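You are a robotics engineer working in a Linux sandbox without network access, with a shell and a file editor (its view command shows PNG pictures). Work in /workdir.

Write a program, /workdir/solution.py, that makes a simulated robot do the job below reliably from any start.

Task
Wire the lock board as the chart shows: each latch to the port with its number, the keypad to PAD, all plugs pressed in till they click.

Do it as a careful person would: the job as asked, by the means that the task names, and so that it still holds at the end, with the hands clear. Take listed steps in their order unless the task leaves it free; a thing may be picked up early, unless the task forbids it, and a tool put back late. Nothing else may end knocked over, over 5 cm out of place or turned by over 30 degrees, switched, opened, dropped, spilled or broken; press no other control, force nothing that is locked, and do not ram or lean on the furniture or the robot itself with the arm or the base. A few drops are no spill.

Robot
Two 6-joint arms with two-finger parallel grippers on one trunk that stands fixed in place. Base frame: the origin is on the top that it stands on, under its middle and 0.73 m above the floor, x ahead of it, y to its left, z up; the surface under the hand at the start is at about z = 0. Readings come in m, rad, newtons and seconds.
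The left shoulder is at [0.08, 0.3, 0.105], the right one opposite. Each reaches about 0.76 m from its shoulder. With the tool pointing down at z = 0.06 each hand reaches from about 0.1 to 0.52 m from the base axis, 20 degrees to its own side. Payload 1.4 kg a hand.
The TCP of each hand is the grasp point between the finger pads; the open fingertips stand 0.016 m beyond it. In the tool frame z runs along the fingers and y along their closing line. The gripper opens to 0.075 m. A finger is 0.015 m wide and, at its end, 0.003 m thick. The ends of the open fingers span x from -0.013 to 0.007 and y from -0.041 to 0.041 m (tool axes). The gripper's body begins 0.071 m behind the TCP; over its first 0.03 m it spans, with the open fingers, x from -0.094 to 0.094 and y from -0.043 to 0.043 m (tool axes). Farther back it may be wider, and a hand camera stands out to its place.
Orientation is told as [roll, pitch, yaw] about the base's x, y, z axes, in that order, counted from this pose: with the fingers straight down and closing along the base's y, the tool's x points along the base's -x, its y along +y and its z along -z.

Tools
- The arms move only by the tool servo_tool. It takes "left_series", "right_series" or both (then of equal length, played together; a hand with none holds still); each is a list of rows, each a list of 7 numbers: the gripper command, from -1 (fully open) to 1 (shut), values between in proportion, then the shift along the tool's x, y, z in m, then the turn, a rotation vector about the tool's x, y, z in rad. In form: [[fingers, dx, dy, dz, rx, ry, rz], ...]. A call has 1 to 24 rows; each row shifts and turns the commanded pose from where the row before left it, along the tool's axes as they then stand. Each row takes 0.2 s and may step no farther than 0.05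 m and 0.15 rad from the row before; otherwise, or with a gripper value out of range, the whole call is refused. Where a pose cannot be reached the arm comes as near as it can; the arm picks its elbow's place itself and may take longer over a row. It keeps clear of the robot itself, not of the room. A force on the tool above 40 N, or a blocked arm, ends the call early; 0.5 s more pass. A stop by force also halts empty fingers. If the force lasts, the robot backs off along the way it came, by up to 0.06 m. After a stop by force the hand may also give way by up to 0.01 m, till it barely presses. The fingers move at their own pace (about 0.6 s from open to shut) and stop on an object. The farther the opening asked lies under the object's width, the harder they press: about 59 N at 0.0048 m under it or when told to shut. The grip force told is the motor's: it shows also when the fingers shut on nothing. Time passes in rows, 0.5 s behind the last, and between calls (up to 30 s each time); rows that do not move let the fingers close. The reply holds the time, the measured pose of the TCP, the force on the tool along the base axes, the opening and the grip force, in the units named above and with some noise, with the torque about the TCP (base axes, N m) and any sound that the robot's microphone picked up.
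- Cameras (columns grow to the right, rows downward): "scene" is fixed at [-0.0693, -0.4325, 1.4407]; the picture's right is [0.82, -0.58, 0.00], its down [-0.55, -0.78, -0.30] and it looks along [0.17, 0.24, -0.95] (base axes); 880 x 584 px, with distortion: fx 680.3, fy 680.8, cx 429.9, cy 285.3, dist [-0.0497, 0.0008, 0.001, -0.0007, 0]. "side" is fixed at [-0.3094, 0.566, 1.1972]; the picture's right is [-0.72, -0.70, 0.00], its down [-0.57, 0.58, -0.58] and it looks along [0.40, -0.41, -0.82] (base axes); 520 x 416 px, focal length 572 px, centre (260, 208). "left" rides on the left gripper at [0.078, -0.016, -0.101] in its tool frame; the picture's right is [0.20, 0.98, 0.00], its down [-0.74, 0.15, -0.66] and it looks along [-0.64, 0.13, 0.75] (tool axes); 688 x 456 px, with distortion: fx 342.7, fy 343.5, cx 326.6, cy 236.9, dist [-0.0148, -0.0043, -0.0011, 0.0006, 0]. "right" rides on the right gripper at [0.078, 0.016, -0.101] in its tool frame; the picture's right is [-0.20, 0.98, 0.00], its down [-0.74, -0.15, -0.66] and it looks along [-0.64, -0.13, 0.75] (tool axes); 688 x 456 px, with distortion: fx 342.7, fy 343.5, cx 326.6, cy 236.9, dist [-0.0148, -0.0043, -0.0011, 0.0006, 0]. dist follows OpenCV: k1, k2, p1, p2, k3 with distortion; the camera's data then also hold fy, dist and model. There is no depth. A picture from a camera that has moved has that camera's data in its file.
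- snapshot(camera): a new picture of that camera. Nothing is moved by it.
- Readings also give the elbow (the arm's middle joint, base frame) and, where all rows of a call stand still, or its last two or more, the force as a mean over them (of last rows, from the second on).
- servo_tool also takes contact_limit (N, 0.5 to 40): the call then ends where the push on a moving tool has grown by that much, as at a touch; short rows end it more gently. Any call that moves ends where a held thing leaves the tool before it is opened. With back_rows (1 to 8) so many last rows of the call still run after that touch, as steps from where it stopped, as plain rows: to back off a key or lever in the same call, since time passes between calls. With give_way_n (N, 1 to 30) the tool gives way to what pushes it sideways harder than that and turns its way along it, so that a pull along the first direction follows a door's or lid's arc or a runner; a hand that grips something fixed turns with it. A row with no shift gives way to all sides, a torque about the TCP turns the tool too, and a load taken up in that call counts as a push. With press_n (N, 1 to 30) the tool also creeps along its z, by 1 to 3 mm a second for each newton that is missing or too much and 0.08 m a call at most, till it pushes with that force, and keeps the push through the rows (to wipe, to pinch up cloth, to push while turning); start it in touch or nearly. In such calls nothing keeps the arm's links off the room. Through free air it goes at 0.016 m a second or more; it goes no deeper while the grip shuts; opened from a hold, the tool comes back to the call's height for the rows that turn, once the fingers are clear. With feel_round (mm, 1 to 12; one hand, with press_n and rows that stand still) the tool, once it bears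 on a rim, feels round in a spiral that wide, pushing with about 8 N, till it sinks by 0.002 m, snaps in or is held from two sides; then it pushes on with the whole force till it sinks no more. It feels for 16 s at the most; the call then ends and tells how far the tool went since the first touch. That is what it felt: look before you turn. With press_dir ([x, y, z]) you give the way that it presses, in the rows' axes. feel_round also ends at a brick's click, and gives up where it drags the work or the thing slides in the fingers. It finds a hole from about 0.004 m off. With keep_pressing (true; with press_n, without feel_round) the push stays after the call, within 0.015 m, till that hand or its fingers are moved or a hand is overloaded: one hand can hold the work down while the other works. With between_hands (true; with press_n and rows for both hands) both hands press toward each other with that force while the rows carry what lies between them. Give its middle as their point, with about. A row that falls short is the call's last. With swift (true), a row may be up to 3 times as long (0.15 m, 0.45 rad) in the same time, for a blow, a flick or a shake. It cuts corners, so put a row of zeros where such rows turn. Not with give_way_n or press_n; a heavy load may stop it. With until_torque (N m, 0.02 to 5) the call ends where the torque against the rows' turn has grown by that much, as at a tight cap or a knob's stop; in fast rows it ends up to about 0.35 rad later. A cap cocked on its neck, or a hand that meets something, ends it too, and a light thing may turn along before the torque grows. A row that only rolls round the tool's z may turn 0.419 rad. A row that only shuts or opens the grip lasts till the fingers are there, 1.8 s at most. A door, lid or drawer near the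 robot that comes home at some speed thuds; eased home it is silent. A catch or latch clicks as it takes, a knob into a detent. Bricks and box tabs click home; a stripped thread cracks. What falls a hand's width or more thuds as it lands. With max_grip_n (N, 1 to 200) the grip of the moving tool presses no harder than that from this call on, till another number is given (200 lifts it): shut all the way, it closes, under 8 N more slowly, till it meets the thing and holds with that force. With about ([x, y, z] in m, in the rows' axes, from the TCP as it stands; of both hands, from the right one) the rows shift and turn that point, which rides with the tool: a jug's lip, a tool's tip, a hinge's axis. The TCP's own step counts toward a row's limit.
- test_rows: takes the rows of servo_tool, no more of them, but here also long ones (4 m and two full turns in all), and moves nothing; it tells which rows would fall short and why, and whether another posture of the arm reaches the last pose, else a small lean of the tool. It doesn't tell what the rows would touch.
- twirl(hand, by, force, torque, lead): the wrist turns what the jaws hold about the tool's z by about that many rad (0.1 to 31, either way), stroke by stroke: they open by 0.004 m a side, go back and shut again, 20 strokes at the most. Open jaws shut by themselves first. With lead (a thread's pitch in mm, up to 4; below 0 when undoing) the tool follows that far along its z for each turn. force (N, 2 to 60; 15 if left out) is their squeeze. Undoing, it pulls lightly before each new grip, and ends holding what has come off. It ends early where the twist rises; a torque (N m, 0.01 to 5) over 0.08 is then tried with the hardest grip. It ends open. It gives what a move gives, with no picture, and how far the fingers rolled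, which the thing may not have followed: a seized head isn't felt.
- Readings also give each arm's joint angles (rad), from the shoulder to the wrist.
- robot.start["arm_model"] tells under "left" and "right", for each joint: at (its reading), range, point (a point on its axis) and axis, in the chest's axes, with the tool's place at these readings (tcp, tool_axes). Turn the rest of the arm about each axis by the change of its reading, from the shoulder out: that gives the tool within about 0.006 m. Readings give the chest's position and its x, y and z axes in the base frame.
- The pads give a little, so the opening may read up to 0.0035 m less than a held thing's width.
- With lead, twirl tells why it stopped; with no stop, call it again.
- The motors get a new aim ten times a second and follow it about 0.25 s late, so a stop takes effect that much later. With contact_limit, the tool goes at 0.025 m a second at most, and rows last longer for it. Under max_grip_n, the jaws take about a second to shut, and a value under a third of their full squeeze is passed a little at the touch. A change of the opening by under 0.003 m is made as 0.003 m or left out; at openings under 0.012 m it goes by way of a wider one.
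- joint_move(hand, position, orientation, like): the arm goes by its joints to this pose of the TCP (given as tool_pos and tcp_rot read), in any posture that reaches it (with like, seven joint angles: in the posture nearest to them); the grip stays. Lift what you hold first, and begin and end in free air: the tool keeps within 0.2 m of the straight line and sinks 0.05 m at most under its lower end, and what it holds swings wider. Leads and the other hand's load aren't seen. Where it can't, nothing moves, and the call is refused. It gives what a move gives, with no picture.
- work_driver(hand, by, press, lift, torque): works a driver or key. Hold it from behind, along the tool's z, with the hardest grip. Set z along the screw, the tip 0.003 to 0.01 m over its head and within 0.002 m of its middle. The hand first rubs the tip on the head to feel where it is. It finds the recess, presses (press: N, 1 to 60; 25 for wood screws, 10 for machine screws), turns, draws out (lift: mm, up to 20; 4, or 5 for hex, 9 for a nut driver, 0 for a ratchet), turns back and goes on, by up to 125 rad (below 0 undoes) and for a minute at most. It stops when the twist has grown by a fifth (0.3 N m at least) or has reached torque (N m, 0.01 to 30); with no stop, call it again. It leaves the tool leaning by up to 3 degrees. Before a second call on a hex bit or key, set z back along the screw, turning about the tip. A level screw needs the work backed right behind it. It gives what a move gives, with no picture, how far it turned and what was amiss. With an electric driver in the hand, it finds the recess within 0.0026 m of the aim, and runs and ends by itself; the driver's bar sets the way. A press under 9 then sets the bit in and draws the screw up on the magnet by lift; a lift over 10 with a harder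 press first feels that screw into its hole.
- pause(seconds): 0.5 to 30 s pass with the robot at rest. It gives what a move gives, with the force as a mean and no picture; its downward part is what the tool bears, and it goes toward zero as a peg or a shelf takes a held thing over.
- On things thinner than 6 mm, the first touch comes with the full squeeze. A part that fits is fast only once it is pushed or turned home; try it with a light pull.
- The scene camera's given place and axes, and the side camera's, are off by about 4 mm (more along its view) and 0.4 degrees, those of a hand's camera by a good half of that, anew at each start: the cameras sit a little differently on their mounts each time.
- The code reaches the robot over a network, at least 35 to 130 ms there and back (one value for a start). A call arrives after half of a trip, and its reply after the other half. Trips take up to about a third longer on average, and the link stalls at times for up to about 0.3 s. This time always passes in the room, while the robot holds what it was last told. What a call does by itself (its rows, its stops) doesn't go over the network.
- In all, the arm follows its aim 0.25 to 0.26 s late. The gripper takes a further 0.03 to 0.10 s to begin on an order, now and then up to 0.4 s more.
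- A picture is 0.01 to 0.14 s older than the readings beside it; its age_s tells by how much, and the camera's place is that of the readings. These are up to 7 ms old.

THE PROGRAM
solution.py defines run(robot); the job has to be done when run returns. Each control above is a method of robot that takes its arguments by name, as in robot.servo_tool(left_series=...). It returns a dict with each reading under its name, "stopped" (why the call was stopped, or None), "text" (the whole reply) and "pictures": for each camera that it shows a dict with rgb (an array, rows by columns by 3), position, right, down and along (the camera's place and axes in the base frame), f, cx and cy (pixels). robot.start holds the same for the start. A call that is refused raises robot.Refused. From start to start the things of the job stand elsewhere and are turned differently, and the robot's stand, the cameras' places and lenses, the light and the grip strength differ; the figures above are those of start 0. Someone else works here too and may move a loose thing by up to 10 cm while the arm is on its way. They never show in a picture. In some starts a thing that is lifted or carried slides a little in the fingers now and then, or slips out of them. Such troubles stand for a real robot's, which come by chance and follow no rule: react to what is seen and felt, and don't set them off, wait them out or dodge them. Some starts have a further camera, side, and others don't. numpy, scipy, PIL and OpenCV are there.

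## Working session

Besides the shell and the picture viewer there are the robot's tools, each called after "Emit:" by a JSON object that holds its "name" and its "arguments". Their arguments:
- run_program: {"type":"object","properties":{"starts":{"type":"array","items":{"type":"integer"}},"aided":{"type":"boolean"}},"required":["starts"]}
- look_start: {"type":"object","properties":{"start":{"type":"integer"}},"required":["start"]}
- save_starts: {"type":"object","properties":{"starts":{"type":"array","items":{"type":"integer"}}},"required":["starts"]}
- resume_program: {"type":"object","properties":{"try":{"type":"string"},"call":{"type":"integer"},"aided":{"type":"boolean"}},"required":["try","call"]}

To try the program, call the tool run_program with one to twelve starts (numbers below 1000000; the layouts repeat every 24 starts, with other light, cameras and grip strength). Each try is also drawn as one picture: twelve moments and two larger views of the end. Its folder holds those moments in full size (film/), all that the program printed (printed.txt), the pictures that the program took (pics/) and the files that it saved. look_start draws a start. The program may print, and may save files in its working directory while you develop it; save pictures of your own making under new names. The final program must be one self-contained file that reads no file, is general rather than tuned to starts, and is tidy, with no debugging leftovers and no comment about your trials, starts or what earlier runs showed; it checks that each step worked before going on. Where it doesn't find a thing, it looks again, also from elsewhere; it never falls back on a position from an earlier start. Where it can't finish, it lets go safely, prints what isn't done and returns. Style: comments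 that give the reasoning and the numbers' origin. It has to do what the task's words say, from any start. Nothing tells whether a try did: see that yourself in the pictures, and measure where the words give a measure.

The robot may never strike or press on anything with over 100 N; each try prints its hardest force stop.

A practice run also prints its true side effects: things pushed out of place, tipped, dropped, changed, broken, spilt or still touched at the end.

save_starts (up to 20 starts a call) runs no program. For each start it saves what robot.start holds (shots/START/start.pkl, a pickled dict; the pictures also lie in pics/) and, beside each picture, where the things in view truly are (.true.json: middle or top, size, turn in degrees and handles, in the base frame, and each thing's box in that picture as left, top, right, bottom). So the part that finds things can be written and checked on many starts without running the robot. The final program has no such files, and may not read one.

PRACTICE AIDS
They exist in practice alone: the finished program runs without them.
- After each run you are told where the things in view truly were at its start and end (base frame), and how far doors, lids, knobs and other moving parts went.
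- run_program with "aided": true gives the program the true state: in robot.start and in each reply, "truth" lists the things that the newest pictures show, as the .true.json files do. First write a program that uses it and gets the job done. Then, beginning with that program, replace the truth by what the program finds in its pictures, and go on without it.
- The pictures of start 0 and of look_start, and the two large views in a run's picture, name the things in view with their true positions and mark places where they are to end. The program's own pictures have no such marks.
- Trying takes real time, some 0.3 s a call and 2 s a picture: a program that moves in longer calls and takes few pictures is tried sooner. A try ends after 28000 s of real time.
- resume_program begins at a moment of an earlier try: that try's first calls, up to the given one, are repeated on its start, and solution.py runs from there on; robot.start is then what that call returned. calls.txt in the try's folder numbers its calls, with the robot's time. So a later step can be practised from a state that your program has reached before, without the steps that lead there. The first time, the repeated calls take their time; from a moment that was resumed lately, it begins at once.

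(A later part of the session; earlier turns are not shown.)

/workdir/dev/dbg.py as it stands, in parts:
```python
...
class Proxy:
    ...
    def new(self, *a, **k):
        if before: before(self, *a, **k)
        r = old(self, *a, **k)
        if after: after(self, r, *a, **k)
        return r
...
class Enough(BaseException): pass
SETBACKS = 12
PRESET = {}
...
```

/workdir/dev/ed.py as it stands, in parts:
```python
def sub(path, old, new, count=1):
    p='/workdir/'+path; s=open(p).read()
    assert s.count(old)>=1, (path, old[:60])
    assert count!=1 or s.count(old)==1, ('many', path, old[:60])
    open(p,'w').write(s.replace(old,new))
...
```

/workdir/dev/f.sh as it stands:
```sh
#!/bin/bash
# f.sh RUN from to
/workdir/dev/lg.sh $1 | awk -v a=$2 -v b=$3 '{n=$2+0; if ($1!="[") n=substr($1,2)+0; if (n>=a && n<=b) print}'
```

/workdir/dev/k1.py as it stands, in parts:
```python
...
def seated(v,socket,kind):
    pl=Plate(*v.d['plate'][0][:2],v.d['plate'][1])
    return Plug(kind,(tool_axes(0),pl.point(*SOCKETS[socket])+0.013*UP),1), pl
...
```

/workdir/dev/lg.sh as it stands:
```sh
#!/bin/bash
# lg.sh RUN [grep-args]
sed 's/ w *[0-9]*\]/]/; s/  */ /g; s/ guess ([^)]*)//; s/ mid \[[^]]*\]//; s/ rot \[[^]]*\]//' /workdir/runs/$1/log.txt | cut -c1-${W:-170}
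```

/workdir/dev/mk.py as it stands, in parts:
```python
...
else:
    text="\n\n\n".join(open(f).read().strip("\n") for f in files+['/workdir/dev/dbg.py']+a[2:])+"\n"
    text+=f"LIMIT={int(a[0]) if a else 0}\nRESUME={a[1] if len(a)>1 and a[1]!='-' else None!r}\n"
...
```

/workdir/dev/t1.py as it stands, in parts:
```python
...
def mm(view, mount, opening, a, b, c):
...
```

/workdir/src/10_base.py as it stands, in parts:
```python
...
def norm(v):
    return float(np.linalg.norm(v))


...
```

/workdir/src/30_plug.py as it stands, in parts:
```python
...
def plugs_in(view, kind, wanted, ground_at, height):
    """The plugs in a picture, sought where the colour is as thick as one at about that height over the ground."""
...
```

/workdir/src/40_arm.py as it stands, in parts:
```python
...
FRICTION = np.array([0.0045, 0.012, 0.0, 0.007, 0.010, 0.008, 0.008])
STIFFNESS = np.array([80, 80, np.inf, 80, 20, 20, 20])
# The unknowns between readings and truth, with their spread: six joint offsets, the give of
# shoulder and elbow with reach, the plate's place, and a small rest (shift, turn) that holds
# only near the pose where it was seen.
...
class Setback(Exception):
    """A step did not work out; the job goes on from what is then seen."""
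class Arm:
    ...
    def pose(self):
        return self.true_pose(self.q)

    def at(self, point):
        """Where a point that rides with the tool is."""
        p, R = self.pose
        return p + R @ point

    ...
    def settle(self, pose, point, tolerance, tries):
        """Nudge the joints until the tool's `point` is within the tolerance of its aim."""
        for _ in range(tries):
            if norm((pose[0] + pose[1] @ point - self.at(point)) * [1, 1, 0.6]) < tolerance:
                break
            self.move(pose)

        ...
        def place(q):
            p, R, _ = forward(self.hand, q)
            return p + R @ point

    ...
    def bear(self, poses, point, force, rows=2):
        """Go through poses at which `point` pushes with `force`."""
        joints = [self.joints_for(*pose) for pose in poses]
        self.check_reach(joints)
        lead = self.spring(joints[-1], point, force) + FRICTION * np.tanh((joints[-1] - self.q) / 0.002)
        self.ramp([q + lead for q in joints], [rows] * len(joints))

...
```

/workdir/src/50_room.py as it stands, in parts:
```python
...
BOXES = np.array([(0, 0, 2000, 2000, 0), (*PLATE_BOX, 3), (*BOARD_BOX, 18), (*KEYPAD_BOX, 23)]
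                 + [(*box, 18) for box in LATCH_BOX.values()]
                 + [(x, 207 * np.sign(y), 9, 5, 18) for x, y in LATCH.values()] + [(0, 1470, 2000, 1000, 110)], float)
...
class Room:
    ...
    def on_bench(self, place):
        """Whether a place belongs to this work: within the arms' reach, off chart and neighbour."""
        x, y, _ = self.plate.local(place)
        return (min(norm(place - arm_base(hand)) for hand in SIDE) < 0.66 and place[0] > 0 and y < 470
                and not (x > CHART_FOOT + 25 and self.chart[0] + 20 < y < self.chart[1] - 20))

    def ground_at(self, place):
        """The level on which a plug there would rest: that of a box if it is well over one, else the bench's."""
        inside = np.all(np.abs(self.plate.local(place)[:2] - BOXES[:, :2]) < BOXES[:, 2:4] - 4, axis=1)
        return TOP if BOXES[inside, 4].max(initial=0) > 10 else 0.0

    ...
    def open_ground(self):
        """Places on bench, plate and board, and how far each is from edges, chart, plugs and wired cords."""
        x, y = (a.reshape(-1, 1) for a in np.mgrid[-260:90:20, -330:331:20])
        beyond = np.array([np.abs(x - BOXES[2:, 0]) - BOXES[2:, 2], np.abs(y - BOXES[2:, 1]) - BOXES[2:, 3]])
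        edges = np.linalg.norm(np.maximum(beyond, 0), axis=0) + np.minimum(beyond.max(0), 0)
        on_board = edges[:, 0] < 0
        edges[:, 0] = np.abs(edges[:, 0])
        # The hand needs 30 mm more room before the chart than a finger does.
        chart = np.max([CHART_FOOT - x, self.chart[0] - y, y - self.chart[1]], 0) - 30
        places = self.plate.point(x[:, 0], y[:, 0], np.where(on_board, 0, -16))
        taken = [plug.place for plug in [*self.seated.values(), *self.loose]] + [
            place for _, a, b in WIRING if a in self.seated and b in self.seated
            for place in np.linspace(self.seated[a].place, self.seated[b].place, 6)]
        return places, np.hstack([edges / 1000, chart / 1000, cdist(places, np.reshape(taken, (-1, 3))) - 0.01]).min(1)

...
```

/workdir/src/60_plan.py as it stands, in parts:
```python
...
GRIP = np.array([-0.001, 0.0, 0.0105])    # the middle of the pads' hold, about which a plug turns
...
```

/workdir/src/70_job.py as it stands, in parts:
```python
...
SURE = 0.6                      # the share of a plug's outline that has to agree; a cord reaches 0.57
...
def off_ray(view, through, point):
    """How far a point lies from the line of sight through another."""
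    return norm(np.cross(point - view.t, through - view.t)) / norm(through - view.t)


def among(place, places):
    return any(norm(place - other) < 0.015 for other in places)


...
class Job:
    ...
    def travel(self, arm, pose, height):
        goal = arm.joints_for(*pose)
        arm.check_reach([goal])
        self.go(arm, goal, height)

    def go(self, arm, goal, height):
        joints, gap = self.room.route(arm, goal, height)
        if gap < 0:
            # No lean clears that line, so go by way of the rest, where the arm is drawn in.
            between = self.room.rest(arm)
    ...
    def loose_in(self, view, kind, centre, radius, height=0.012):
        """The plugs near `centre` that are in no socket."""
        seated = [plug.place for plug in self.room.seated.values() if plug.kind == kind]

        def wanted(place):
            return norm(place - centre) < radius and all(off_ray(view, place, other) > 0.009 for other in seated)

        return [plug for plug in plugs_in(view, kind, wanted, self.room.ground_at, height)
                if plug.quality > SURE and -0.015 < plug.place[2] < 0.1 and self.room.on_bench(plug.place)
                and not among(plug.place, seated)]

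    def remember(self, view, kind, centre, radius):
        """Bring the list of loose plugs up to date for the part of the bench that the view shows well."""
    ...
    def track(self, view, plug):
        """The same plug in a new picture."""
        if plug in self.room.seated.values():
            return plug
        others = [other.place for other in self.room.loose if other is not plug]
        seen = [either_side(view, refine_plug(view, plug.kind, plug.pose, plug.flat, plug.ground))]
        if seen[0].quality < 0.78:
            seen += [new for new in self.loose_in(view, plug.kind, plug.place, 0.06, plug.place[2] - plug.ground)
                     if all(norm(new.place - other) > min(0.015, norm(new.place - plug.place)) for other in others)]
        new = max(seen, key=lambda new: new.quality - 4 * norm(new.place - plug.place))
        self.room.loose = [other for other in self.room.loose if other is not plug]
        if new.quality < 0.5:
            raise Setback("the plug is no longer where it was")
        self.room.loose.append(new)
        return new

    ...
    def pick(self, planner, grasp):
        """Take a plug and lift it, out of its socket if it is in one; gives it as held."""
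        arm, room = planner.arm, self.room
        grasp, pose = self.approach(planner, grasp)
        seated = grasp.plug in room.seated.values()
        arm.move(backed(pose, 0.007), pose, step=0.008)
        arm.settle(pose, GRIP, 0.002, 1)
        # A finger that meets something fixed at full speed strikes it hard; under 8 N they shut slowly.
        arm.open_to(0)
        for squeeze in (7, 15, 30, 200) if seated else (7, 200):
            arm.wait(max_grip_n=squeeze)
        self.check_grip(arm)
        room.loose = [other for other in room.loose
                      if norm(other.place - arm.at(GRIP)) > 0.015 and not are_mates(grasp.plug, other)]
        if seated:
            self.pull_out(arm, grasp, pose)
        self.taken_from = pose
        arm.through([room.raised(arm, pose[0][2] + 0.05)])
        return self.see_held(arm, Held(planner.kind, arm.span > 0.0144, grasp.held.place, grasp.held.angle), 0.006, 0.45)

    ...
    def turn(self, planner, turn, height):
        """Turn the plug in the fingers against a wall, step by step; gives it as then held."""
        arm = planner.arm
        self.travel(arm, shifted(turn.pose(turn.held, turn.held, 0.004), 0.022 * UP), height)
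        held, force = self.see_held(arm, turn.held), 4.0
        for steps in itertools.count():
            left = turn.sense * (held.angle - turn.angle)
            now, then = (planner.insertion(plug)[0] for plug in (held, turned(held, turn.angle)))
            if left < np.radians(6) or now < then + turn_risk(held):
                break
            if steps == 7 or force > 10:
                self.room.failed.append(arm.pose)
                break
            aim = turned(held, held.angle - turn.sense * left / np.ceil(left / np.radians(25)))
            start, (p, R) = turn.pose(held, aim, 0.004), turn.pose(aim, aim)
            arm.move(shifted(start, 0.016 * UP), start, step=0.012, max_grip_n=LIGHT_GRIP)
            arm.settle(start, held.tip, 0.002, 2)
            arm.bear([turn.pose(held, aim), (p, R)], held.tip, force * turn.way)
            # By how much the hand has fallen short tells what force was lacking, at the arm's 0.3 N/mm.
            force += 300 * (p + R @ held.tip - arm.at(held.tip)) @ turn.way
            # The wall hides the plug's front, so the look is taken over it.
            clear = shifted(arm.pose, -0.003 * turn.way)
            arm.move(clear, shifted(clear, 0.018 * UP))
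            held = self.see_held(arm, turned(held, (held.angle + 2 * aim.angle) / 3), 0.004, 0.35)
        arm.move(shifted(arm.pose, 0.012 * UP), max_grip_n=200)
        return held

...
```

```bash
cd /workdir/dev; python3 conn.py 038 | cut -c1-220; cat conn.py; sed -n 1,60p ../src/20_plate.py | head -5; grep -n "BOX\|^TOP\|^LATCH\|^SOCKETS\|^WIRING" ../src/20_plate.py | head -20
```

```text
## 038_start34
   3 keypad   S 10.5 t15 r-1 z8.5 a75 o32 off(2,-1,2) h(5.0,9.4,77)   
  49 PAD      E(-154,-314,8)hd-106 tl90 9.6 t15 r1 z8.5 a75 o32 off(1,1,2) h(2.9,6.1,92)   
 110 latch 2  S 7.6 t35 r-3 z10.5 a55 o32 off(0,-1,1) h(0.9,10.5,53)   
 146 port 2   E(-2,-272,8)hd-172 tl90 9.9 t5 r2 z8.5 a85 o32 off(0,-1,1) h(2.6,8.6,84)   
 194 latch 4  S 8.9 t5 r-0 z13.5 a85 o32 off(-1,1,0) h(2.4,12.3,82)   FAIL ded pose is now measured one
 227 latch 4  S 7.1 t3 r-4 z10.5 a85 o32 off(0,0,0) h(4.7,8.0,82)   
 270 port 4   E(-59,-117,10)hd171 tl90 10.3 t-6 r-2 z8.5 a95 o32 off(4,2,4) h(2.1,7.6,96)   
 327 latch 6  S 9.3 t35 r-1 z10.5 a55 o32 off(0,-3,2) h(1.8,10.8,52)   
 357 port 6   E(52,-229,14)hd-64 tl58 7.9 t13 r-3 z10.5 a55 o32 off(9,4,8) h(1.8,20.1,64)   
 396 latch 1  S 9.0 t14 r-0 z10.5 a75 o32 off(-1,0,-1) h(2.8,9.1,72)   
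 446 port 1   E(22,294,10)hd157 tl89 10.6 t-6 r0 z8.5 a95 o32 off(-3,0,-4) h(2.3,3.3,83)  POP 
 504 latch 1  E(71,86,15)hd83 tl60 7.7 t-17 r12 z8.5 a75 o32 off(-2,1,-2) h(3.4,5.5,75)   
 560 latch 3  S 8.3 t15 r-1 z10.5 a75 o32 off(-1,0,0) h(1.3,9.5,74)   
 603 port 3   E(-42,231,11)hd136 tl92 11.1 t9 r6 z10.5 a85 o32 off(-2,0,-1) h(5.6,10.2,63)   
 650 latch 5  S 4.3      FAIL ug is no longer where it was
 656 latch 5  S 9.5      FAIL ug is no longer where it was
 661 latch 5  S 9.7 t15 r-0 z10.5 a75 o32 off(0,0,-1) h(0.9,9.3,75)   
 703 port 5   E(84,236,10)hd9 tl98 16.3 LAYOUT off(-1,-1,-2)  lay(-240,230,2)  
 737 port 5   E(-242,174,9)hd125 tl90 10.3 t23 r11 z10.5 a65 o32 off(2,3,5) h(8.9,14.5,59)   
## 038_start36
   3 keypad   S 10.9 t15 r-1 z8.5 a75 o32 off(1,0,3) h(2.8,11.0,72)   
  45 PAD      E(-8,-227,17)hd-61 tl66 9.8      FAIL ug is no longer where it was
  60 PAD      E(-4,-226,14)hd-69 tl73 14.1 LAYOUT off(-1,-1,0)  lay(-260,-190,2)  
 100 PAD      E(-237,-152,9)hd-131 tl89 9.1 t11 r-0 z10.5 a65 o32 off(0,1,0) h(0.1,8.0,66)   
 142 latch 2  S 9.4 t35 r-2 z10.5 a55 o32 off(0,-2,2) h(-0.5,9.9,53)   
 193 port 2   E(-8,-236,8)hd-169 tl89 15.2 LAYOUT off(0,0,0)  lay(-20,-10,18)  
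 226 port 2   E(41,-93,10)hd141 tl90 11.9 t-5 r2 z10.5 a95 o23 off(5,0,8)    FAIL ers hold no plug by its body
 246 port 2   E(50,-87,10)hd135 tl90 15.2 t-6 r1 z10.5 a95 o32 off(7,-3,6) h(10.1,15.4,88)   
 284 latch 4  S 9.5 t35 r-2 z10.5 a55 o32 off(1,-1,2) h(-0.3,9.9,54)   
 319 port 4   E(-43,-234,11)hd-126 tl75 9.0 t9 r-1 z10.5 a65 o32 off(-5,7,12) h(-1.5,19.1,64)   
 355 latch 6  S 6.8      FAIL ug is no longer where it was
 360 latch 6  S 13.4 t12 r8 z10.5 a75 o32 off(-1,0,1) h(7.2,10.0,81)   
 400 port 6   E(68,-231,16)hd-87 tl129 22.9 LAYOUT off(0,0,0)  lay(-40,-30,18)  
 430 port 6   E(26,43,27)hd19 tl88 11.2      FAIL ug is no longer where it was
 440 port 6   E(26,49,26)hd18 tl89 12.5 t28 r-1 z13.5 a65 o32 off(3,-2,5) h(6.4,21.0,72)   FAIL g does not click into port 6
 507 port 6   S inf LAYOUT off(-1,1,-1)  lay(-40,-30,18)  
 533 port 6   E(21,-21,27)hd109 tl90 13.3 t-5 r-3 z8.5 a95 o32 off(0,1,1)    FAIL ers hold no plug by its body
 547 port 6   E(19,-17,28)hd111 tl89 14.7 t-4 r12 z10.5 a85 o32 off(2,0,4)    FAIL ers hold no plug by its body
 562 port 6   E(17,-13,30)hd125 tl83 13.5 t20 r17 z13.5 a65 o32 off(3,5,2)    FAIL ers hold no plug by its body
 579 port 6   S inf LAYOUT off(0,-1,-2)  lay(-40,-30,18)  
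 608 port 6   E(-36,41,27)hd29 tl90 9.6 t34 r8 z13.5 a55 o32 off(0,-1,2)    FAIL ers hold no plug by its body
 624 port 6   E(-24,45,26)hd30 tl90 11.8 t15 r2 z10.5 a75 o32 off(0,-3,10)    FAIL ers hold no plug by its body
## 038_start38
   3 keypad   S 11.7 t5 r-2 z8.5 a85 o32 off(0,0,0) h(2.6,8.8,85)   
  46 PAD      E(-39,-224,13)hd105 tl111 inf LAYOUT off(0,0,-1)  lay(-260,-190,2)  
  86 PAD      E(-226,-184,9)hd162 tl90 9.0 t3 r0 z8.5 a85 o32 off(0,1,0) h(2.8,10.9,79)   
 130 latch 2  S 9.0 t5 r3 z10.5 a85 o32 off(-1,0,2) h(3.0,10.6,84)   
 172 port 2   E(-114,-248,8)hd180 tl90 9.5 t5 r-1 z8.5 a85 o32 off(-1,1,0) h(1.8,8.3,83)   
 216 latch 4  S 8.9 t5 r1 z8.5 a85 o32 off(0,0,2) h(3.6,8.5,82)   
 252 port 4   E(-195,-242,8)hd178 tl90 10.6 t14 r-1 z10.5 a75 o23 off(0,0,0) h(2.9,9.0,77)   
 287 latch 6  S 9.2 t35 r-1 z10.5 a55 o32 off(-2,-3,1) h(4.2,12.6,59)   
 329 port 6   E(15,-233,14)hd-67 tl60 8.2      FAIL ug can't be taken as it lies
 340 port 6   E(14,-232,14)hd-56 tl62 8.6 t-19 r-2 z10.5 a-65 o32 off(-1,1,2) h(-3.1,8.8,-63)   FAIL t be pushed in as it is held
 478 port 6   E(-5,-224,17)hd-36 tl54 10.7 t-39 r19 z10.5 a-15 o32 off(1,0,1) h(1.2,9.6,-6)   
 502 latch 1  S 8.8 t5 r4 z10.5 a85 o32 off(-1,-1,0) h(2.8,8.8,82)   
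 544 port 1   E(-68,274,8)hd169 tl90 9.4 t5 r1 z8.5 a85 o32 off(0,-1,0) h(4.2,8.2,84)   
 585 latch 3  S 5.0 t-13 r-1 z9.5 a15 o32 off(0,0,1) h(-0.1,7.1,16) lay(-160,50,2) POP 
 625 port 3   E(-134,61,14)hd167 tl87 11.7 t3 r-23 z10.5 a85 o23 off(0,1,2) h(7.0,10.5,95)   
 669 latch 4  S 10.0 t15 r2 z10.5 a75 o32 off(0,0,0) h(2.0,9.6,74) lay(-140,-290,2)  
 708 port 4   E(-102,-278,9)hd-136 tl90 8.6 t14 r-2 z10.5 a75 o32 off(-3,2,0) h(2.1,9.7,76)   
 756 latch 5  S 8.7 t-5 r4 z8.5 a95 o32 off(3,0,1) h(4.8,8.7,95)   
 795 port 5   E(10,263,8)hd-4 tl90 11.6 t3 r-5 z10.5 a85 o32 off(2,0,0) h(9.3,9.6,83)   
## 038_start42
   3 keypad   S 11.3 t15 r-0 z8.5 a75 o32 off(-1,1,0) h(-2.5,13.1,87)   FAIL plug sits badly in fingers
  57 keypad   S 12.7 t15 r-0 z8.5 a75 o32 off(-1,0,1) h(-2.7,13.2,85)   FAIL t be pushed in as it is held
 139 keypad   S 13.2 t26 r-3 z10.5 a65 o32 off(-1,-1,1) h(-2.8,18.0,66)   FAIL t be pushed in as it is held
 211 keypad   S 13.1 t25 r-2 z10.5 a65 o32 off(-1,0,0) h(1.4,12.9,66)   FAIL ded pose is now measured one
 246 PAD      S 10.0 t13 r2 z8.5 a75 o32 off(0,0,1) h(-1.4,11.9,73) lay(-260,-50,2)  FAIL plug does not click into PAD
 344 PAD      S 11.6      FAIL ug is no longer where it was
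 350 PAD      S 8.2 t28 r-1 z9.6 a25 o32 off(0,0,-1) h(0.1,10.5,28)   FAIL plug does not click into PAD
 409 PAD      S 9.5 t17 r1 z8.5 a75 o32 off(-1,-4,8) h(11.5,14.5,54)   FAIL plug does not click into PAD
 515 keypad   S 9.4 t14 r1 z8.5 a75 o32 off(1,-3,1) h(1.5,10.0,75)   
 579 PAD      E(-128,-74,12)hd156 tl84 12.1 t18 r25 z10.5 a65 o23 off(-1,-8,10) h(-0.1,19.2,39)   FAIL plug sits badly in fingers
 723 PAD      E(-119,-76,12)hd-124 tl91 9.7 t6 r-10 z8.5 a85 o32 off(-2,-2,5) h(4.9,12.7,78)   
 793 latch 2  S 7.5 t35 r-0 z10.5 a55 o32 off(1,0,1) h(-4.6,17.9,50)   
 872 port 2   E(43,-314,8)hd-129 tl90 10.7 t5 r0 z8.5 a85 o32 off(0,0,-2) h(-2.7,7.2,110)   FAIL t be pushed in as it is held
 896 port 2   E(37,-317,8)hd-131 tl90 11.0 t5 r-1 z8.5 a85 o32 off(-1,0,1) h(-2.5,9.8,110)   FAIL plug sits badly in fingers
 919 port 2   E(37,-320,8)hd-130 tl90 11.1 t5 r-1 z8.5 a85 o32 off(0,0,-1) h(-2.8,8.9,109)   FAIL plug sits badly in fingers
 943 port 2   S inf LAYOUT off(-1,-1,0)  lay(-20,-10,18)  
1013 port 2   - inf LAYOUT off(1,-1,1)  lay(-20,-10,18)  FAIL ers hold no plug by its body
import re,glob,sys
import numpy as np
for f in sorted(sum([glob.glob('/workdir/runs/'+a+'*/log.txt') for a in sys.argv[1:]],[])):
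    blocks=re.split(r'(?m)^(?=.*=== CONNECT)',open(f).read())[1:]
    print('##',f[14:-8])
    for b in blocks:
        head=re.search(r'\[ *(\d+).*CONNECT \w+ (latch \d|port \d|PAD|keypad)',b)
        if not head: continue
        end=re.search(r'END [rb]\[(.*?)\] (hd\S+ tl\S+)',b)
        before=b.split('LAYOUT')[0].split('track')[0]
        cost=re.findall(r'best of \d+: (\S+)(?: [rb]\[(.*?)\])?',before)
        g=re.findall(r'grasp (\S+) \[.*?\] f\S+ (t\S+ r\S+) \(x\S+ y\S+ z(\S+) a(-?\d+)[^)]*\) (\S+)',b)
        st=re.search(r'settled off \[(.*?)\]',b)
        h=re.search(r'held \(x(\S+) y\S+ z(\S+) a(-?\d+)',b)
        lay=re.search(r'LAYING \[(.*?)\]',b)
        rec=re.search(r'RECOVER.*Setback: (.*)',b)
        r=lambda s:'('+','.join(str(round(float(v))) for v in s.split())+')'
        print(f"{head[1]:>4} {head[2]:8s}", 'E'+r(end[1])+end[2] if end else 'S' if cost and 'trace' not in b else '-', cost[-1][0] if cost else '', 'LAYOUT' if 'LAYOUT' in b else (f"{g[-1][1]} z{g[-1][2]} a{g[-1][3]} o{g[-1][4][3:]}" if g else ''), 'off'+r(st[1]) if st else '', f"h({h[1]},{h[2]},{h[3]})" if h and 'LAYOUT' not in b else '', 'lay'+r(lay[1]) if lay else '', 'POP' if b.count('heard pop')>('LAYOUT' in b) else '', 'FAIL '+rec[1].replace('the ','')[-28:] if rec else '')
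# ---------------------------------------------------------------------------
# Pictures
# ---------------------------------------------------------------------------

class View:
135:TOP = 0.018
137:LATCH = {n: (62 - 80 * ((n - 1) // 2), 150 if n % 2 else -150) for n in range(1, 7)}
139:SOCKETS = {"keypad": KEYPAD, "PAD": PAD, **{f"latch {n}": LATCH[n] for n in LATCH},
143:WIRING = [("blue", "keypad", "PAD")] + [("red", f"latch {n}", f"port {n}") for n in (2, 4, 6, 1, 3, 5)]
145:PLATE_BOX = (-48, 0, 155, 225)
146:BOARD_BOX = (-9, 0, 95, 70)
147:KEYPAD_BOX = (-164.5, -135, 26.5, 55)
148:LATCH_BOX = {n: (x, 167 * np.sign(y), 26, 35) for n, (x, y) in LATCH.items()}
194:    box(*PLATE_BOX, (195,) * 3)
195:    box(*BOARD_BOX, (40, 115, 58))
196:    box(*KEYPAD_BOX, (45,) * 3)
209:        box(*LATCH_BOX[n], (175,) * 3)
```

View /workdir/runs/038_start36/film.png

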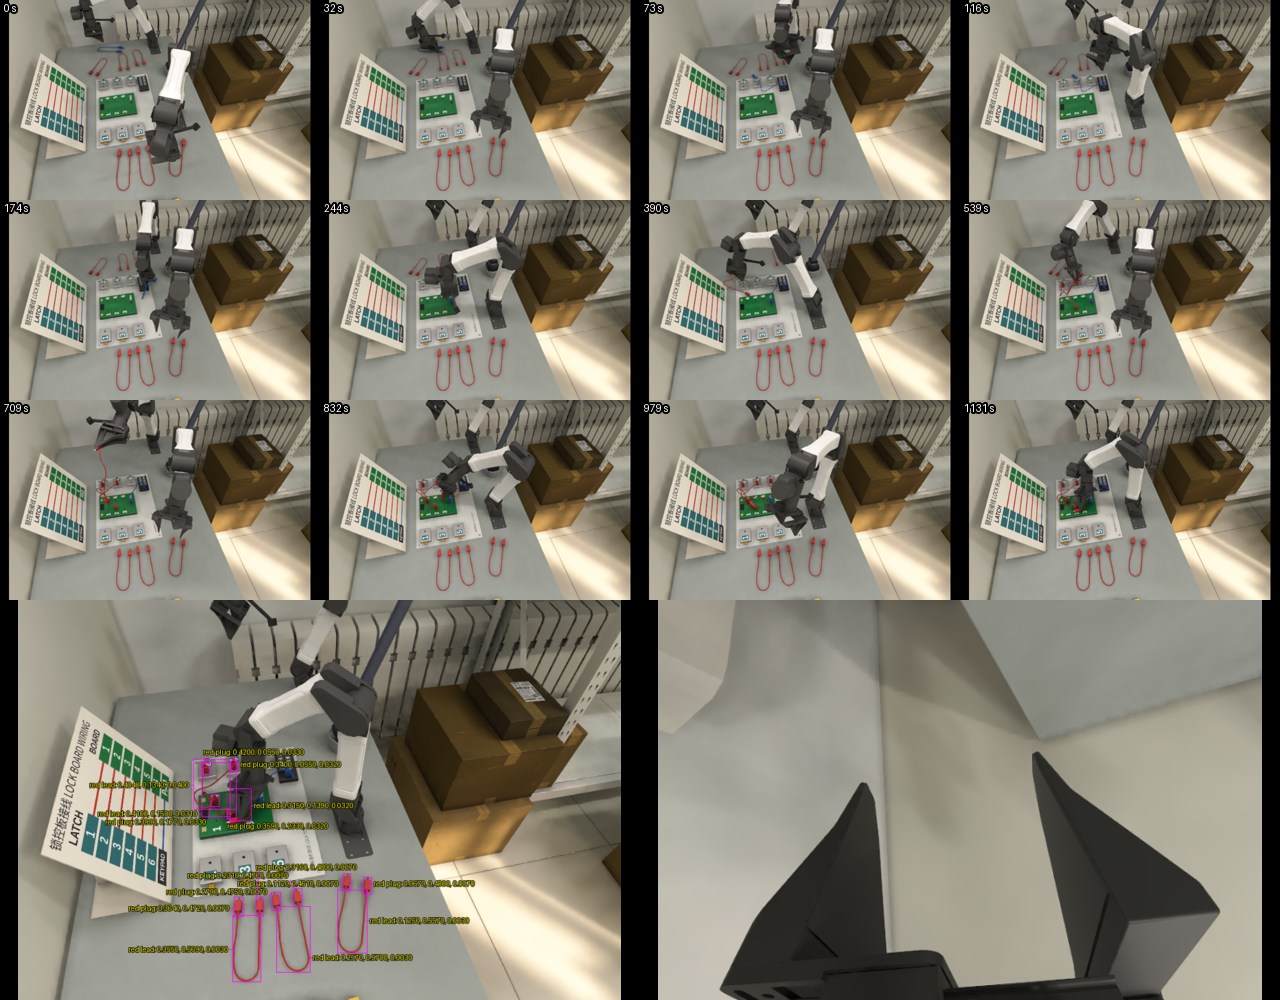

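```bash
cd /workdir; W=190 dev/f.sh 038_start38 544 670 | grep -v "land\|  v[0-9]" | head -70
```

```text
[ 544 788.8] === CONNECT red port 1 latch 1
[ 546 790.2] v151 left [-25.4 147.2 188.9] f-121 t-14 r0 marks 4 d[-0.8 -1.2 0.4] 
[ 546 790.2] plugs (0.4s) r[-68.3 271.2 9.2] hd169 tl90 y0.0 q0.96; r[-19.9 298.6 8.7] hd-104 tl90 y0.0 q0.91; r[ 21.7 287.4 8.5] hd-96 tl90 y0.0 q0.80; r[313.3 134.1 14. ] hd-128 tl112 y0.8
[ 548 794.5] v152 left [-68.8 275. 178.7] f-30 t46 r1 marks 15 d[-1.5 1.5 1.8] 
[ 548 794.5] plugs (0.8s) r[-68.5 273.9 7.7] hd169 tl90 y0.0 q0.94; r[ 21.5 289.9 8.5] hd-96 tl90 y0.0 q0.92; r[ -19.8 -134.6 40.6] hd98 tl15 y0.2 q0.88; r[-21.1 301.9 18.8] hd65 tl46 y0.2 q
[ 548 794.5] trace [-68.5 273.9 7.7] 0.29; [ 21.5 289.9 8.5] 3.65; [-19.9 298.6 8.7] 3.82; last [-28.1 267.2 3.6] zmax 88
[ 548 794.5] END r[-68.5 273.9 7.7] hd169 tl90 y0.0 q0.94
[ 548 794.5] best of 1: 9.4 r[-68.5 273.9 7.7] hd169 tl90 y0.0 q0.94 left [-64.8 273.3 16. ] f169 t5 r-1
[ 551 807.2] v153 left [-52.8 273.7 67.9] f169 t4 r-0 marks 6 d[1.3 0.7 0.5] 
[ 551 807.2] track r[-68.2 274. 6.5] hd169 tl90 y0.0 q0.86 
[ 551 807.2] grasp 6.3 [-64.6 273.2 14.7] f169 t5 r1 (x3.0 y0.0 z8.5 a85) 0.032
[ 553 809.0] v154 left [-62.3 272.4 31.9] f168 t5 r1 marks 3 d[ 0.5 -1.5 0.4] 
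[ 553 809.0] track r[-68.5 274.3 7. ] hd169 tl90 y0.1 q0.83 
[ 554 810.5] settled off [ 0.3 -1.2 -0.1]
[ 558 814.8] v155 left [-65.2 272.5 59.9] f168 t6 r-0 marks 6 d[ 1.6 0.3 -1.1] 
[ 558 814.8] held (x4.2 y-0.2 z8.2 a84) q0.93 span 14.7 tip [-91.6 277.6 52. ] 
[ 558 814.8] cp source [-68.5 273.9 7.7]
[ 558 814.8] TURN (x4.2 y-0.2 z8.2 a84) -> 25 at [-35.5 202. 18. ] way [ 0. -1. 0.] tilts [-32.4 -20. ]
[ 560 819.4] v156 left [-37.6 223.6 53. ] f-90 t-32 r1 marks 4 d[-0.4 0.8 1.4] 
[ 560 819.4] held (x4.4 y-0.2 z8.0 a85) q0.86 span 14.9 tip [-37.8 206.4 30.8] 
[ 561 821.2] settled off [-0.1 0.2 -1.8]
[ 562 823.1] bear [ 0. -4. 0.] aim [-35.5 195. 16.2] got [-35.9 192.5 12.3] F [ 0.1 2.2 -1.6]
[ 564 824.1] v157 left [-35.2 212.1 46.9] f-91 t-31 r1 marks 3 d[ 1.2 -0.2 -0.8] 
[ 564 824.1] held (x2.2 y-0.1 z11.0 a62) q0.90 span 15.0 tip [-35.8 204.4 17.5] 
[ 566 826.6] settled off [-0.2 -0.9 -1.2]
[ 567 828.0] bear [ 0. -3.3 0. ] aim [-35.5 194.3 14.6] got [-37.4 194.4 11.2] F [-4. 0.9 -1.8]
[ 569 829.0] v158 left [-36.7 206.6 54.7] f-90 t-25 r2 marks 5 d[-0.2 -0.6 0.6] 
[ 569 829.0] held (x0.3 y-0.1 z12.8 a49) q0.92 span 15.0 tip [-37.5 202.7 22.8] 
[ 570 830.7] settled off [ 0.7 -0.1 0.2]
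[ 571 832.1] bear [ 0. -3.3 0. ] aim [-35.5 190.5 13.4] got [-34.6 193. 11.4] F [-2.8 0.3 -1.3]
[ 573 833.3] v159 left [-34.1 199.7 58.2] f-90 t-20 r1 marks 5 d[ 0.6 -1.4 0. ] 
[ 573 833.3] held (x-3.1 y-0.2 z14.8 a33) q0.89 span 15.0 tip [-34.3 202.5 23.9] 
[ 574 834.8] INSERT port 1 (x-3.1 y-0.2 z14.8 a33) facing 240
[ 576 836.8] v160 left [41.2 16.9 79. ] f-120 t-33 r1 marks 7 d[-0.5 2. 0.8] 
[ 576 836.8] held (x-3.1 y-0.2 z14.8 a32) q0.90 span 14.9 tip [46.7 26.7 46.4] 
[ 578 840.1] v161 left [45. 13. 51.] f-121 t-32 r0 marks 5 d[ 0.4 -1.9 1.3] TIP [50.3 21.7 18. ]
[ 578 840.1] held (x-3.0 y-0.2 z14.8 a33) q0.73 span 14.9 tip [50.1 21.5 18. ] 
[ 578 840.1] GAUGED (x-3.0 y-0.2 z14.7 a33) tip [50.1 21.5 18. ]
[ 580 843.5] v162 left [36.6 18.9 49. ] f-120 t-33 r-0 marks 3 d[ 0.1 -0.1 0.4] TIP [42.2 27.8 16.3]
[ 581 845.6] !! servo_tool heard snap stopped None
[ 581 845.6] bear [ -0. -0. -18.] aim [42. 28. 9.] got [40.4 26.4 5.7] F [-2.1 -1.5 19.9]
[ 585 850.1] === CONNECT red latch 3 port 3
[ 585 850.1] best of 5: 5.0 r[ -19.8 -134.6 40.6] hd98 tl15 y0.2 q0.88 left [ -18.9 -131.5 49.8] f84 t-11 r-4
[ 588 861.3] v163 left [ -15.4 -121.8 102.4] f84 t-10 r-4 marks 12 d[-0.4 0.9 -0.5] 
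[ 588 861.3] track r[ -17.9 -148.8 31.9] hd112 tl3 y0.0 q0.85 
[ 588 861.3] grasp 1.5 [ -17.7 -145.5 41. ] f89 t-13 r-1 (x-1.3 y0.0 z9.5 a15) 0.032
[ 590 863.5] v164 left [ -15.8 -140.9 62.7] f88 t-13 r-1 marks 8 d[0.4 1.3 0.3] 
[ 590 863.5] track r[ -17.7 -151.4 29.2] hd99 tl4 y0.0 q0.90 
[ 591 865.3] settled off [-0.3 -0.4 0.9]
[ 594 869.1] !! servo_tool heard pop stopped None
[ 595 869.1] v165 left [ -20.1 -148.5 84.9] f89 t-12 r-1 marks 13 d[-0.3 -0.5 -0.7] 
[ 595 869.1] held (x-0.1 y-0.2 z7.1 a16) q0.76 span 14.7 tip [ -20.8 -148.6 56.1] 
[ 595 869.1] best of 1: inf
[ 595 869.1] hang [-200. 110. 2.] False
[ 595 869.1] hang [-200. 170. 2.] True
[ 595 869.1] best of 1: 8.8 r[-200. 170. 9.] hd174 tl90 y0.0 q1.00 left [-194.5 169.4 18.4] f174 t15 r0
[ 595 869.1] hang [-180. 230. 2.] True
[ 595 869.1] best of 1: 9.1 r[-180. 230. 9.] hd154 tl90 y0.0 q1.00 left [-175.1 227.6 18.4] f154 t15 r0
[ 595 869.1] hang [-160. 50. 2.] True
[ 595 869.1] best of 1: 7.9 r[-160. 50. 9.] hd-145 tl90 y0.0 q1.00 left [-155.5 53.2 18.4] f-145 t15 r0
[ 595 869.1] hang [-140. 270. 2.] True
[ 595 869.1] best of 1: 8.2 r[-140. 270. 9.] hd135 tl90 y0.0 q1.00 left [-136.5 266.5 16.5] f135 t15 r0
[ 595 869.1] hang [-100. 310. 2.] True
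[ 595 869.1] best of 1: 8.3 r[-100. 310. 9.] hd117 tl90 y0.0 q1.00 left [-96.7 303.6 16.8] f117 t35 r0
[ 595 869.1] hang [-60. 270. 2.] True
[ 595 869.1] best of 1: 8.0 r[-60. 270. 9.] hd109 tl90 y0.0 q1.00 left [-57.7 263.6 17.4] f109 t25 r0
[ 595 869.1] hang [ 60. 250. 2.] True
[ 595 869.1] best of 1: 11.2 r[ 60. 250. 9.] hd52 tl90 y0.0 q1.00 left [ 54.1 242.5 15.1] f-128 t-35 r-0
[ 595 869.1] LAYING [-160. 50. 2.]
[ 595 869.1] cp source [ -19.8 -134.6 40.6]
```

```bash
cd /workdir; W=190 dev/f.sh 038_start34 446 510 | grep -v "land" | head -70
```

```text
[ 446 649.7] === CONNECT red port 1 latch 1
[ 449 656.5] v127 left [-50.1 184.9 186.2] f30 t45 r1 marks 11 d[-0.3 0.6 -0.9] 
[ 449 656.5] plugs (1.1s) r[-191.5 316.3 8.8] hd-83 tl90 y0.0 q0.95; r[-144.8 321.9 8.6] hd-84 tl90 y1.0 q0.89; r[ 22.4 293.9 11.1] hd145 tl73 y0.1 q0.84; r[ 96.1 265.9 8.3] hd-98 tl90 y0.0 
[ 452 664.1] v128 left [-123. 210.7 200.2] f179 t-30 r-0 marks 10 d[-0.2 -0.5 0.9] 
[ 452 664.1] plugs (0.5s) r[ 93.2 265.5 8.7] hd-98 tl90 y0.0 q0.79; r[ 46.4 272.2 8.4] hd-98 tl90 y0.0 q0.68; r[ 21.5 294.1 9.6] hd157 tl89 y0.0 q0.61
[ 452 664.1] trace [ 21.5 294.1 9.6] 0.23; [ 93.2 265.5 8.7] 0.72; [ 46.4 272.2 8.4] 0.80; last [ 55.2 274.1 13.4] zmax 80
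[ 452 664.1] END r[ 21.5 294.1 9.6] hd157 tl89 y0.0 q0.61
[ 452 664.1] best of 1: 10.6 r[ 21.5 294.1 9.6] hd157 tl89 y0.0 q0.61 left [ 23.4 293.3 18.4] f157 t-6 r-0
[ 454 669.7] v129 left [ 14.3 296. 76.2] f157 t-5 r-1 marks 4 d[ 0.2 -1.8 2.1] 
[ 454 669.7] plugs (0.4s) r[ 49.7 272.9 5.8] hd-98 tl90 y0.0 q0.75; r[ 23.3 294.4 8.9] hd148 tl89 y0.0 q0.62
[ 454 669.7] track r[ 23.3 294.4 8.9] hd148 tl89 y0.0 q0.62 
[ 454 669.7] grasp 7.9 [ 25. 293.3 17.7] f148 t-6 r0 (x3.0 y0.0 z8.5 a95) 0.032
[ 456 671.9] v130 left [ 22.4 293.9 35.1] f148 t-7 r-0 marks 3 d[0.9 0.9 1. ] 
[ 456 671.9] plugs (0.4s) r[ 49.9 272.9 5.7] hd-98 tl90 y0.0 q0.64; r[ 22.7 294.9 9.6] hd148 tl89 y0.0 q0.60
[ 456 671.9] track r[ 22.8 294.9 9.6] hd148 tl87 y0.0 q0.61 
[ 458 674.4] settled off [-3.1 0.3 -3.7]
[ 462 678.5] v131 left [ 21.5 293.5 67. ] f148 t-6 r0 marks 6 d[ 0. -2.1 0.5] 
[ 462 678.5] held (x2.3 y-0.4 z3.3 a83) q0.45 span 15.0 tip [ 1.4 305.5 58.6] 
[ 462 678.5] held (x2.3 y-0.5 z3.3 a83) q0.44 span 15.0 tip [ 1.4 305.5 58.7] 
[ 465 681.0] v132 left [ 18. 294.4 93.2] f177 t-5 r0 marks 0 d[0. 0. 0.] 
[ 465 681.0] held (x0.4 y-0.2 z5.3 a82) q0.93 span 15.0 tip [ -3.3 295.6 82.8] 
[ 465 681.0] cp source [ 21.5 294.1 9.6]
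[ 465 681.0] TURN (x0.4 y-0.2 z5.3 a82) -> 25 at [ 88. 180. 18.] way [-1. 0. 0.] tilts [-29.9 -20. ]
[ 467 683.5] v133 left [106.1 179.7 46.1] f-180 t-30 r0 marks 0 d[0. 0. 0.] 
[ 467 683.5] held (x0.6 y-0.2 z5.1 a82) q0.91 span 15.0 tip [ 90.7 179.5 27.8] 
[ 468 684.9] settled off [-0.1 -1.1 0.8]
[ 469 686.3] bear [-4. 0. 0.] aim [ 83.1 180. 15.2] got [ 80.7 178.9 9.7] F [ 8.2 -0.8 -0.8]
[ 471 687.5] v134 left [ 93.9 179.9 42.1] f180 t-28 r0 marks 0 d[0. 0. 0.] 
[ 471 687.5] held (x-1.2 y-0.1 z7.0 a65) q0.93 span 14.9 tip [ 84.8 180. 19. ] 
[ 472 688.9] settled off [-1.1 -0. 1.6]
[ 473 690.2] bear [-3.3 0. 0. ] aim [ 81.4 180. 14.8] got [ 76.7 180.3 12. ] F [-3.5 1.3 -0.7]
[ 475 691.2] v135 left [ 84.3 181.3 50. ] f179 t-23 r0 marks 0 d[0. 0. 0.] 
[ 475 691.2] held (x-3.2 y-0.2 z8.5 a34) q0.89 span 14.9 tip [ 86.3 181.3 21.8] 
[ 478 694.2] settled off [-2.5 0.3 -2.5]
[ 479 695.5] bear [-1.9 0. 0. ] aim [ 85.9 180. 11. ] got [ 86.8 179.8 8.1] F [-6.9 2.4 -2.5]
[ 481 696.5] v136 left [ 83.8 180.3 53.2] f180 t-19 r0 marks 0 d[0. 0. 0.] 
[ 481 696.5] held (x-3.8 y-0.2 z8.6 a28) q0.90 span 14.9 tip [ 86.8 180.1 24.6] 
[ 482 697.6] INSERT port 1 (x-3.8 y-0.2 z8.6 a28) facing 180
[ 484 699.3] v137 left [50.3 94.6 78.4] f-175 t-30 r13 marks 5 d[4.6 6.6 1.2] 
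[ 484 699.3] held (x1.7 y-0.6 z6.4 a38) q0.49 span 14.9 tip [ 48.4 100.4 50.9] 
[ 484 699.3] held (x8.3 y-0.7 z-4.1 a68) q0.68 span 14.9 tip [27.3 96.2 60.9] 
[ 485 703.4] !! servo_tool heard pop stopped None
[ 486 703.4] v138 left [44.7 18.4 89.2] f177 t-69 r3 marks 0 d[0. 0. 0.] TIP [38.3 19.6 61. ]
[ 486 703.4] held (x2.6 y0.1 z-0.7 a69) q0.57 span 14.9 tip [43.1 19.9 65.1] 
[ 486 703.4] held (x-3.4 y-0.3 z7.9 a27) q0.79 span 14.9 tip [68. 17.6 73.1] 
[ 486 703.4] GAUGED (x0.2 y-0.2 z15.4 a27) tip [73.7 17.7 67.1]
[ 488 707.4] v139 left [42.4 16.6 45.9] f-174 t-25 r0 marks 7 d[-0.1 -0.3 -0.7] TIP [48.3 17.1 9.9]
[ 490 710.4] v140 left [36.2 28.4 44.5] f-180 t-27 r-0 marks 8 d[ 0.1 -0.2 0.6] TIP [43.1 28.1 8.7]
[ 491 712.4] bear [ -0. -0. -18.] aim [42. 28. 9.] got [40.1 27.4 3.4] F [ 0.6 0. 16.9]
[ 492 714.2] !! servo_tool heard snap stopped None
[ 492 714.2] bear [ -0. -0. -26.] aim [42. 28. 9.] got [39.6 29.2 -1.2] F [-2.6 2.7 20.2]
[ 498 720.6] v141 left [-205. -25.2 165.6] f150 t-30 r0 marks 24 d[-0.4 -0.3 -2.6] 
[ 498 720.6] stands True [-165. -97. 31.] dz -0.3 q0.33
[ 498 720.6] stands True [-82. 0. 31.] dz -0.8 q0.48
[ 498 720.6] stands True [ 62. -150. 31.] dz -1.1 q0.71
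[ 498 720.6] stands True [ 0. 28. 31.] dz -0.3 q0.67
[ 498 720.6] stands True [ -18. -150. 31.] dz -0.2 q0.77
[ 498 720.6] stands True [ 42. -28. 31.] dz -0.5 q0.76
[ 498 720.6] stands True [ -98. -150. 31.] dz -0.4 q0.92
[ 498 720.6] stands True [-42. -28. 31.] dz 0.3 q0.80
[ 498 720.6] stands False [ 62. 150. 31.] dz 0.0 q0.00
[ 498 720.6] stands True [42. 28. 31.] dz -0.2 q0.54
[ 500 725.6] v142 left [ 10.5 133. 151.9] f30 t29 r-0 marks 10 d[-1.8 -1.9 -0.4] 
[ 500 725.6] stands False [ 62. 150. 31.] dz 0.0 q0.00
[ 502 727.0] v143 left [-28. 110.4 181.8] f30 t45 r0 marks 10 d[ 0.6 0.7 -1.4] 
[ 502 727.0] stands False [ 62. 150. 31.] dz 0.0 q0.00
[ 504 731.5] v144 left [-10.5 248.6 166.1] f120 t-30 r-0 marks 12 d[-0.2 -2.1 2.1] 
[ 504 731.5] stands False [ 62. 150. 31.] dz 0.0 q0.00
[ 504 731.5] === CONNECT red latch 1 port 1
[ 506 735.7] v145 left [ 15.6 101.3 153.5] f30 t29 r-0 marks 12 d[-0.7 -0. -0.7] 
```

```bash
cd /workdir/dev; cat > e.py <<'EOF'
from ed import *
sub('src/50_room.py', '''        """Places on bench, plate and board, and how far each is from edges, chart, plugs and wired cords."""
        x, y = (a.reshape(-1, 1) for a in np.mgrid[-260:90:20, -330:331:20])
        beyond = np.array([np.abs(x - BOXES[2:, 0]) - BOXES[2:, 2], np.abs(y - BOXES[2:, 1]) - BOXES[2:, 3]])
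        edges = np.linalg.norm(np.maximum(beyond, 0), axis=0) + np.minimum(beyond.max(0), 0)
        on_board = edges[:, 0] < 0
        edges[:, 0] = np.abs(edges[:, 0])
''', '''        """Places round board and latches, and how far each is from boxes, chart, plugs and wired cords."""
        x, y = np.mgrid[-260:90:20, -330:331:20]
        outside = (x < -130) | (np.abs(y) > 210)
        x, y = x[outside, None], y[outside, None]
        beyond = np.array([np.abs(x - BOXES[2:, 0]) - BOXES[2:, 2], np.abs(y - BOXES[2:, 1]) - BOXES[2:, 3]])
        edges = np.linalg.norm(np.maximum(beyond, 0), axis=0) + np.minimum(beyond.max(0), 0)
''')
sub('src/50_room.py', "np.where(on_board, 0, -16))", "np.full(len(x), -16))")
sub('src/70_job.py', '''        seated = [plug.place for plug in self.room.seated.values() if plug.kind == kind]

        def wanted(place):
            return norm(place - centre) < radius and all(off_ray(view, place, other) > 0.009 for other in seated)

        return [plug for plug in plugs_in(view, kind, wanted, self.room.ground_at, height)
                if plug.quality > SURE and -0.015 < plug.place[2] < 0.1 and self.room.on_bench(plug.place)
                and not among(plug.place, seated)]
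''', '''        def wanted(place):
            return norm(place - centre) < radius and all(
                off_ray(view, place, other.place) > 0.009 for other in self.room.seated.values() if other.kind == kind)

        return [plug for plug in plugs_in(view, kind, wanted, self.room.ground_at, height)
                if plug.quality > SURE and -0.015 < plug.place[2] < 0.1 and self.room.on_bench(plug.place)
                and not self.room.seems_seated(plug)]
''')
sub('src/50_room.py', '''    def ground_at(self, place):''', '''    def seems_seated(self, plug):
        """Whether a plug that was seen is one of the seated ones. From afar these seem up to 25 mm off."""
        return any(norm(plug.place - other.place) < (0.03 if plug.nose[2] < -0.85 else 0.015)
                   for other in self.seated.values() if other.kind == plug.kind)

    def ground_at(self, place):''')
sub('src/70_job.py', "        if new.quality < 0.5:\n", "        if new.quality < 0.5 or self.room.seems_seated(new):\n")
sub('src/70_job.py', '''        arm.settle(pose, GRIP, 0.002, 1)
''', '''        arm.settle(pose, GRIP, 0.002, 1)
        miss = pose[0] + pose[1] @ GRIP - arm.at(GRIP)
        if miss @ pose[1][:, 2] > 0.004:
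            # A cord under the fingers holds the soft arm off, so it is pressed down with up to 5 N.
            arm.bear([pose], GRIP, min(SPRING, 5 / norm(miss)) * miss)
''')
sub('src/70_job.py', '''            # By how much the hand has fallen short tells what force was lacking, at the arm's 0.3 N/mm.
            force += 300 * (p''', '''            # By how much the hand has fallen short tells what force was lacking.
            force += SPRING * (p''')
sub('src/40_arm.py', '''STIFFNESS = np.array([80, 80, np.inf, 80, 20, 20, 20])
''', '''STIFFNESS = np.array([80, 80, np.inf, 80, 20, 20, 20])
SPRING = 300                              # N/m: about what these come to at the fingertips
''')
sub('src/70_job.py', '''        self.go(arm, goal, height)

    def go(''', '''        self.go(arm, goal, height)
        # 35 mm short means a pull of 10 N, as by a cord that has caught on something.
        if norm(arm.pose[0] - pose[0]) > 0.035:
            raise Setback(f"something holds the {arm.hand} hand back")

    def go(''')
sub('dev/dbg.py', "SETBACKS = 12", "SETBACKS = 16")
EOF
python3 e.py; cd ..; grep -n "def point" -A8 src/20_plate.py; grep -n "class Plug" -A22 src/30_plug.py
```

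```text
239:    def point(self, x, y, z=0.0):
240-        return self.origin + np.stack(np.broadcast_arrays(x, y, z), -1) @ self.R.T / 1000
241-
242-    def local(self, points):
243-        return (points - self.origin) @ self.R * 1000
244-
245-    def marks_in(self, view, reach):
246-        """The landmarks found within `reach` mm of where they are expected: points and pixels."""
247-        grey = view.rgb[..., 1].astype(np.float32)
15:class PlugShape:
16-    """Body, strain relief, the cord's first bit and the nose as convex parts; sizes in mm."""
17-
18-    def __init__(self, half, rounding, sleeve, nose):
19-        self.half, rounding, sleeve, nose = (np.array(v) / 1000 for v in (half, rounding, sleeve, nose))
20-        end = self.half[2]
21-        self.tip = end + nose[2]
22-        bulges = [b / norm(b) for b in (CORNERS[1:] + 1)]
23-        self.body = np.vstack([CORNERS * (self.half - rounding * (1 - b)) for b in bulges])
24-        self.sleeve = np.vstack([ring(sleeve[0], -end), ring(sleeve[1], -end - sleeve[3])])
25-        self.cord = np.vstack([ring(sleeve[2], -end - sleeve[3]), ring(sleeve[2], -end - sleeve[3] - 0.005)])
26-        self.nose = CORNERS * [nose[0], nose[1], nose[2] / 2] + [0, 0, end + nose[2] / 2]
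27-
28-
29-SHAPE = {"red": PlugShape((7.0, 7.5, 13.0), 1.7, (4.3, 2.5, 1.75, 9.4), (2.4, 2.4, 9)),
30-         "blue": PlugShape((7.0, 7.5, 13.0), 1.7, (4.3, 2.5, 1.75, 9.4), (4, 6, 12))}
31-# Blur and glare let a plug's colour end this many pixels inside its outline, give or take.
32-SHRINK = 0.35, 0.2
33-
34-
35-def lying(x, y, yaw, z):
36-    """Pose of a plug that lies flat with its nose toward the heading `yaw`."""
37-    nose = heading(yaw)
--
192:class Plug:
193-    """A plug as seen: its pose, the share of its outline that agreed, and the level of the ground under it."""
194-
195-    def __init__(self, kind, pose, quality=1.0, ground=0.0):
196-        self.kind, self.axes, self.place, self.quality, self.ground = kind, pose[0], pose[1], quality, ground
197-        self.pose, self.nose = pose, pose[0][:, 2]
198-        self.flat = abs(self.nose[2]) < 0.15
199-
200-
201-def lowest(kind, pose):
202-    return placed(np.vstack([SHAPE[kind].body, SHAPE[kind].nose]), pose)[:, 2].min()
203-
204-
205-def refine_plug(view, kind, pose, flat, ground):
206-    """The plug near a guessed pose. One that lies flat can only turn about the vertical."""
207-    ray = pose[1] - view.t
208-    far = norm(ray)
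209-    frame = np.linalg.svd(ray[None])[2].T
210-
211-    def pose_of(x):
212-        return rot(x[3:]) @ pose[0], pose[1] + frame @ x[:3]
213-
214-    # Most plugs rest on the ground; the plate adds 3 mm to the bench.
```

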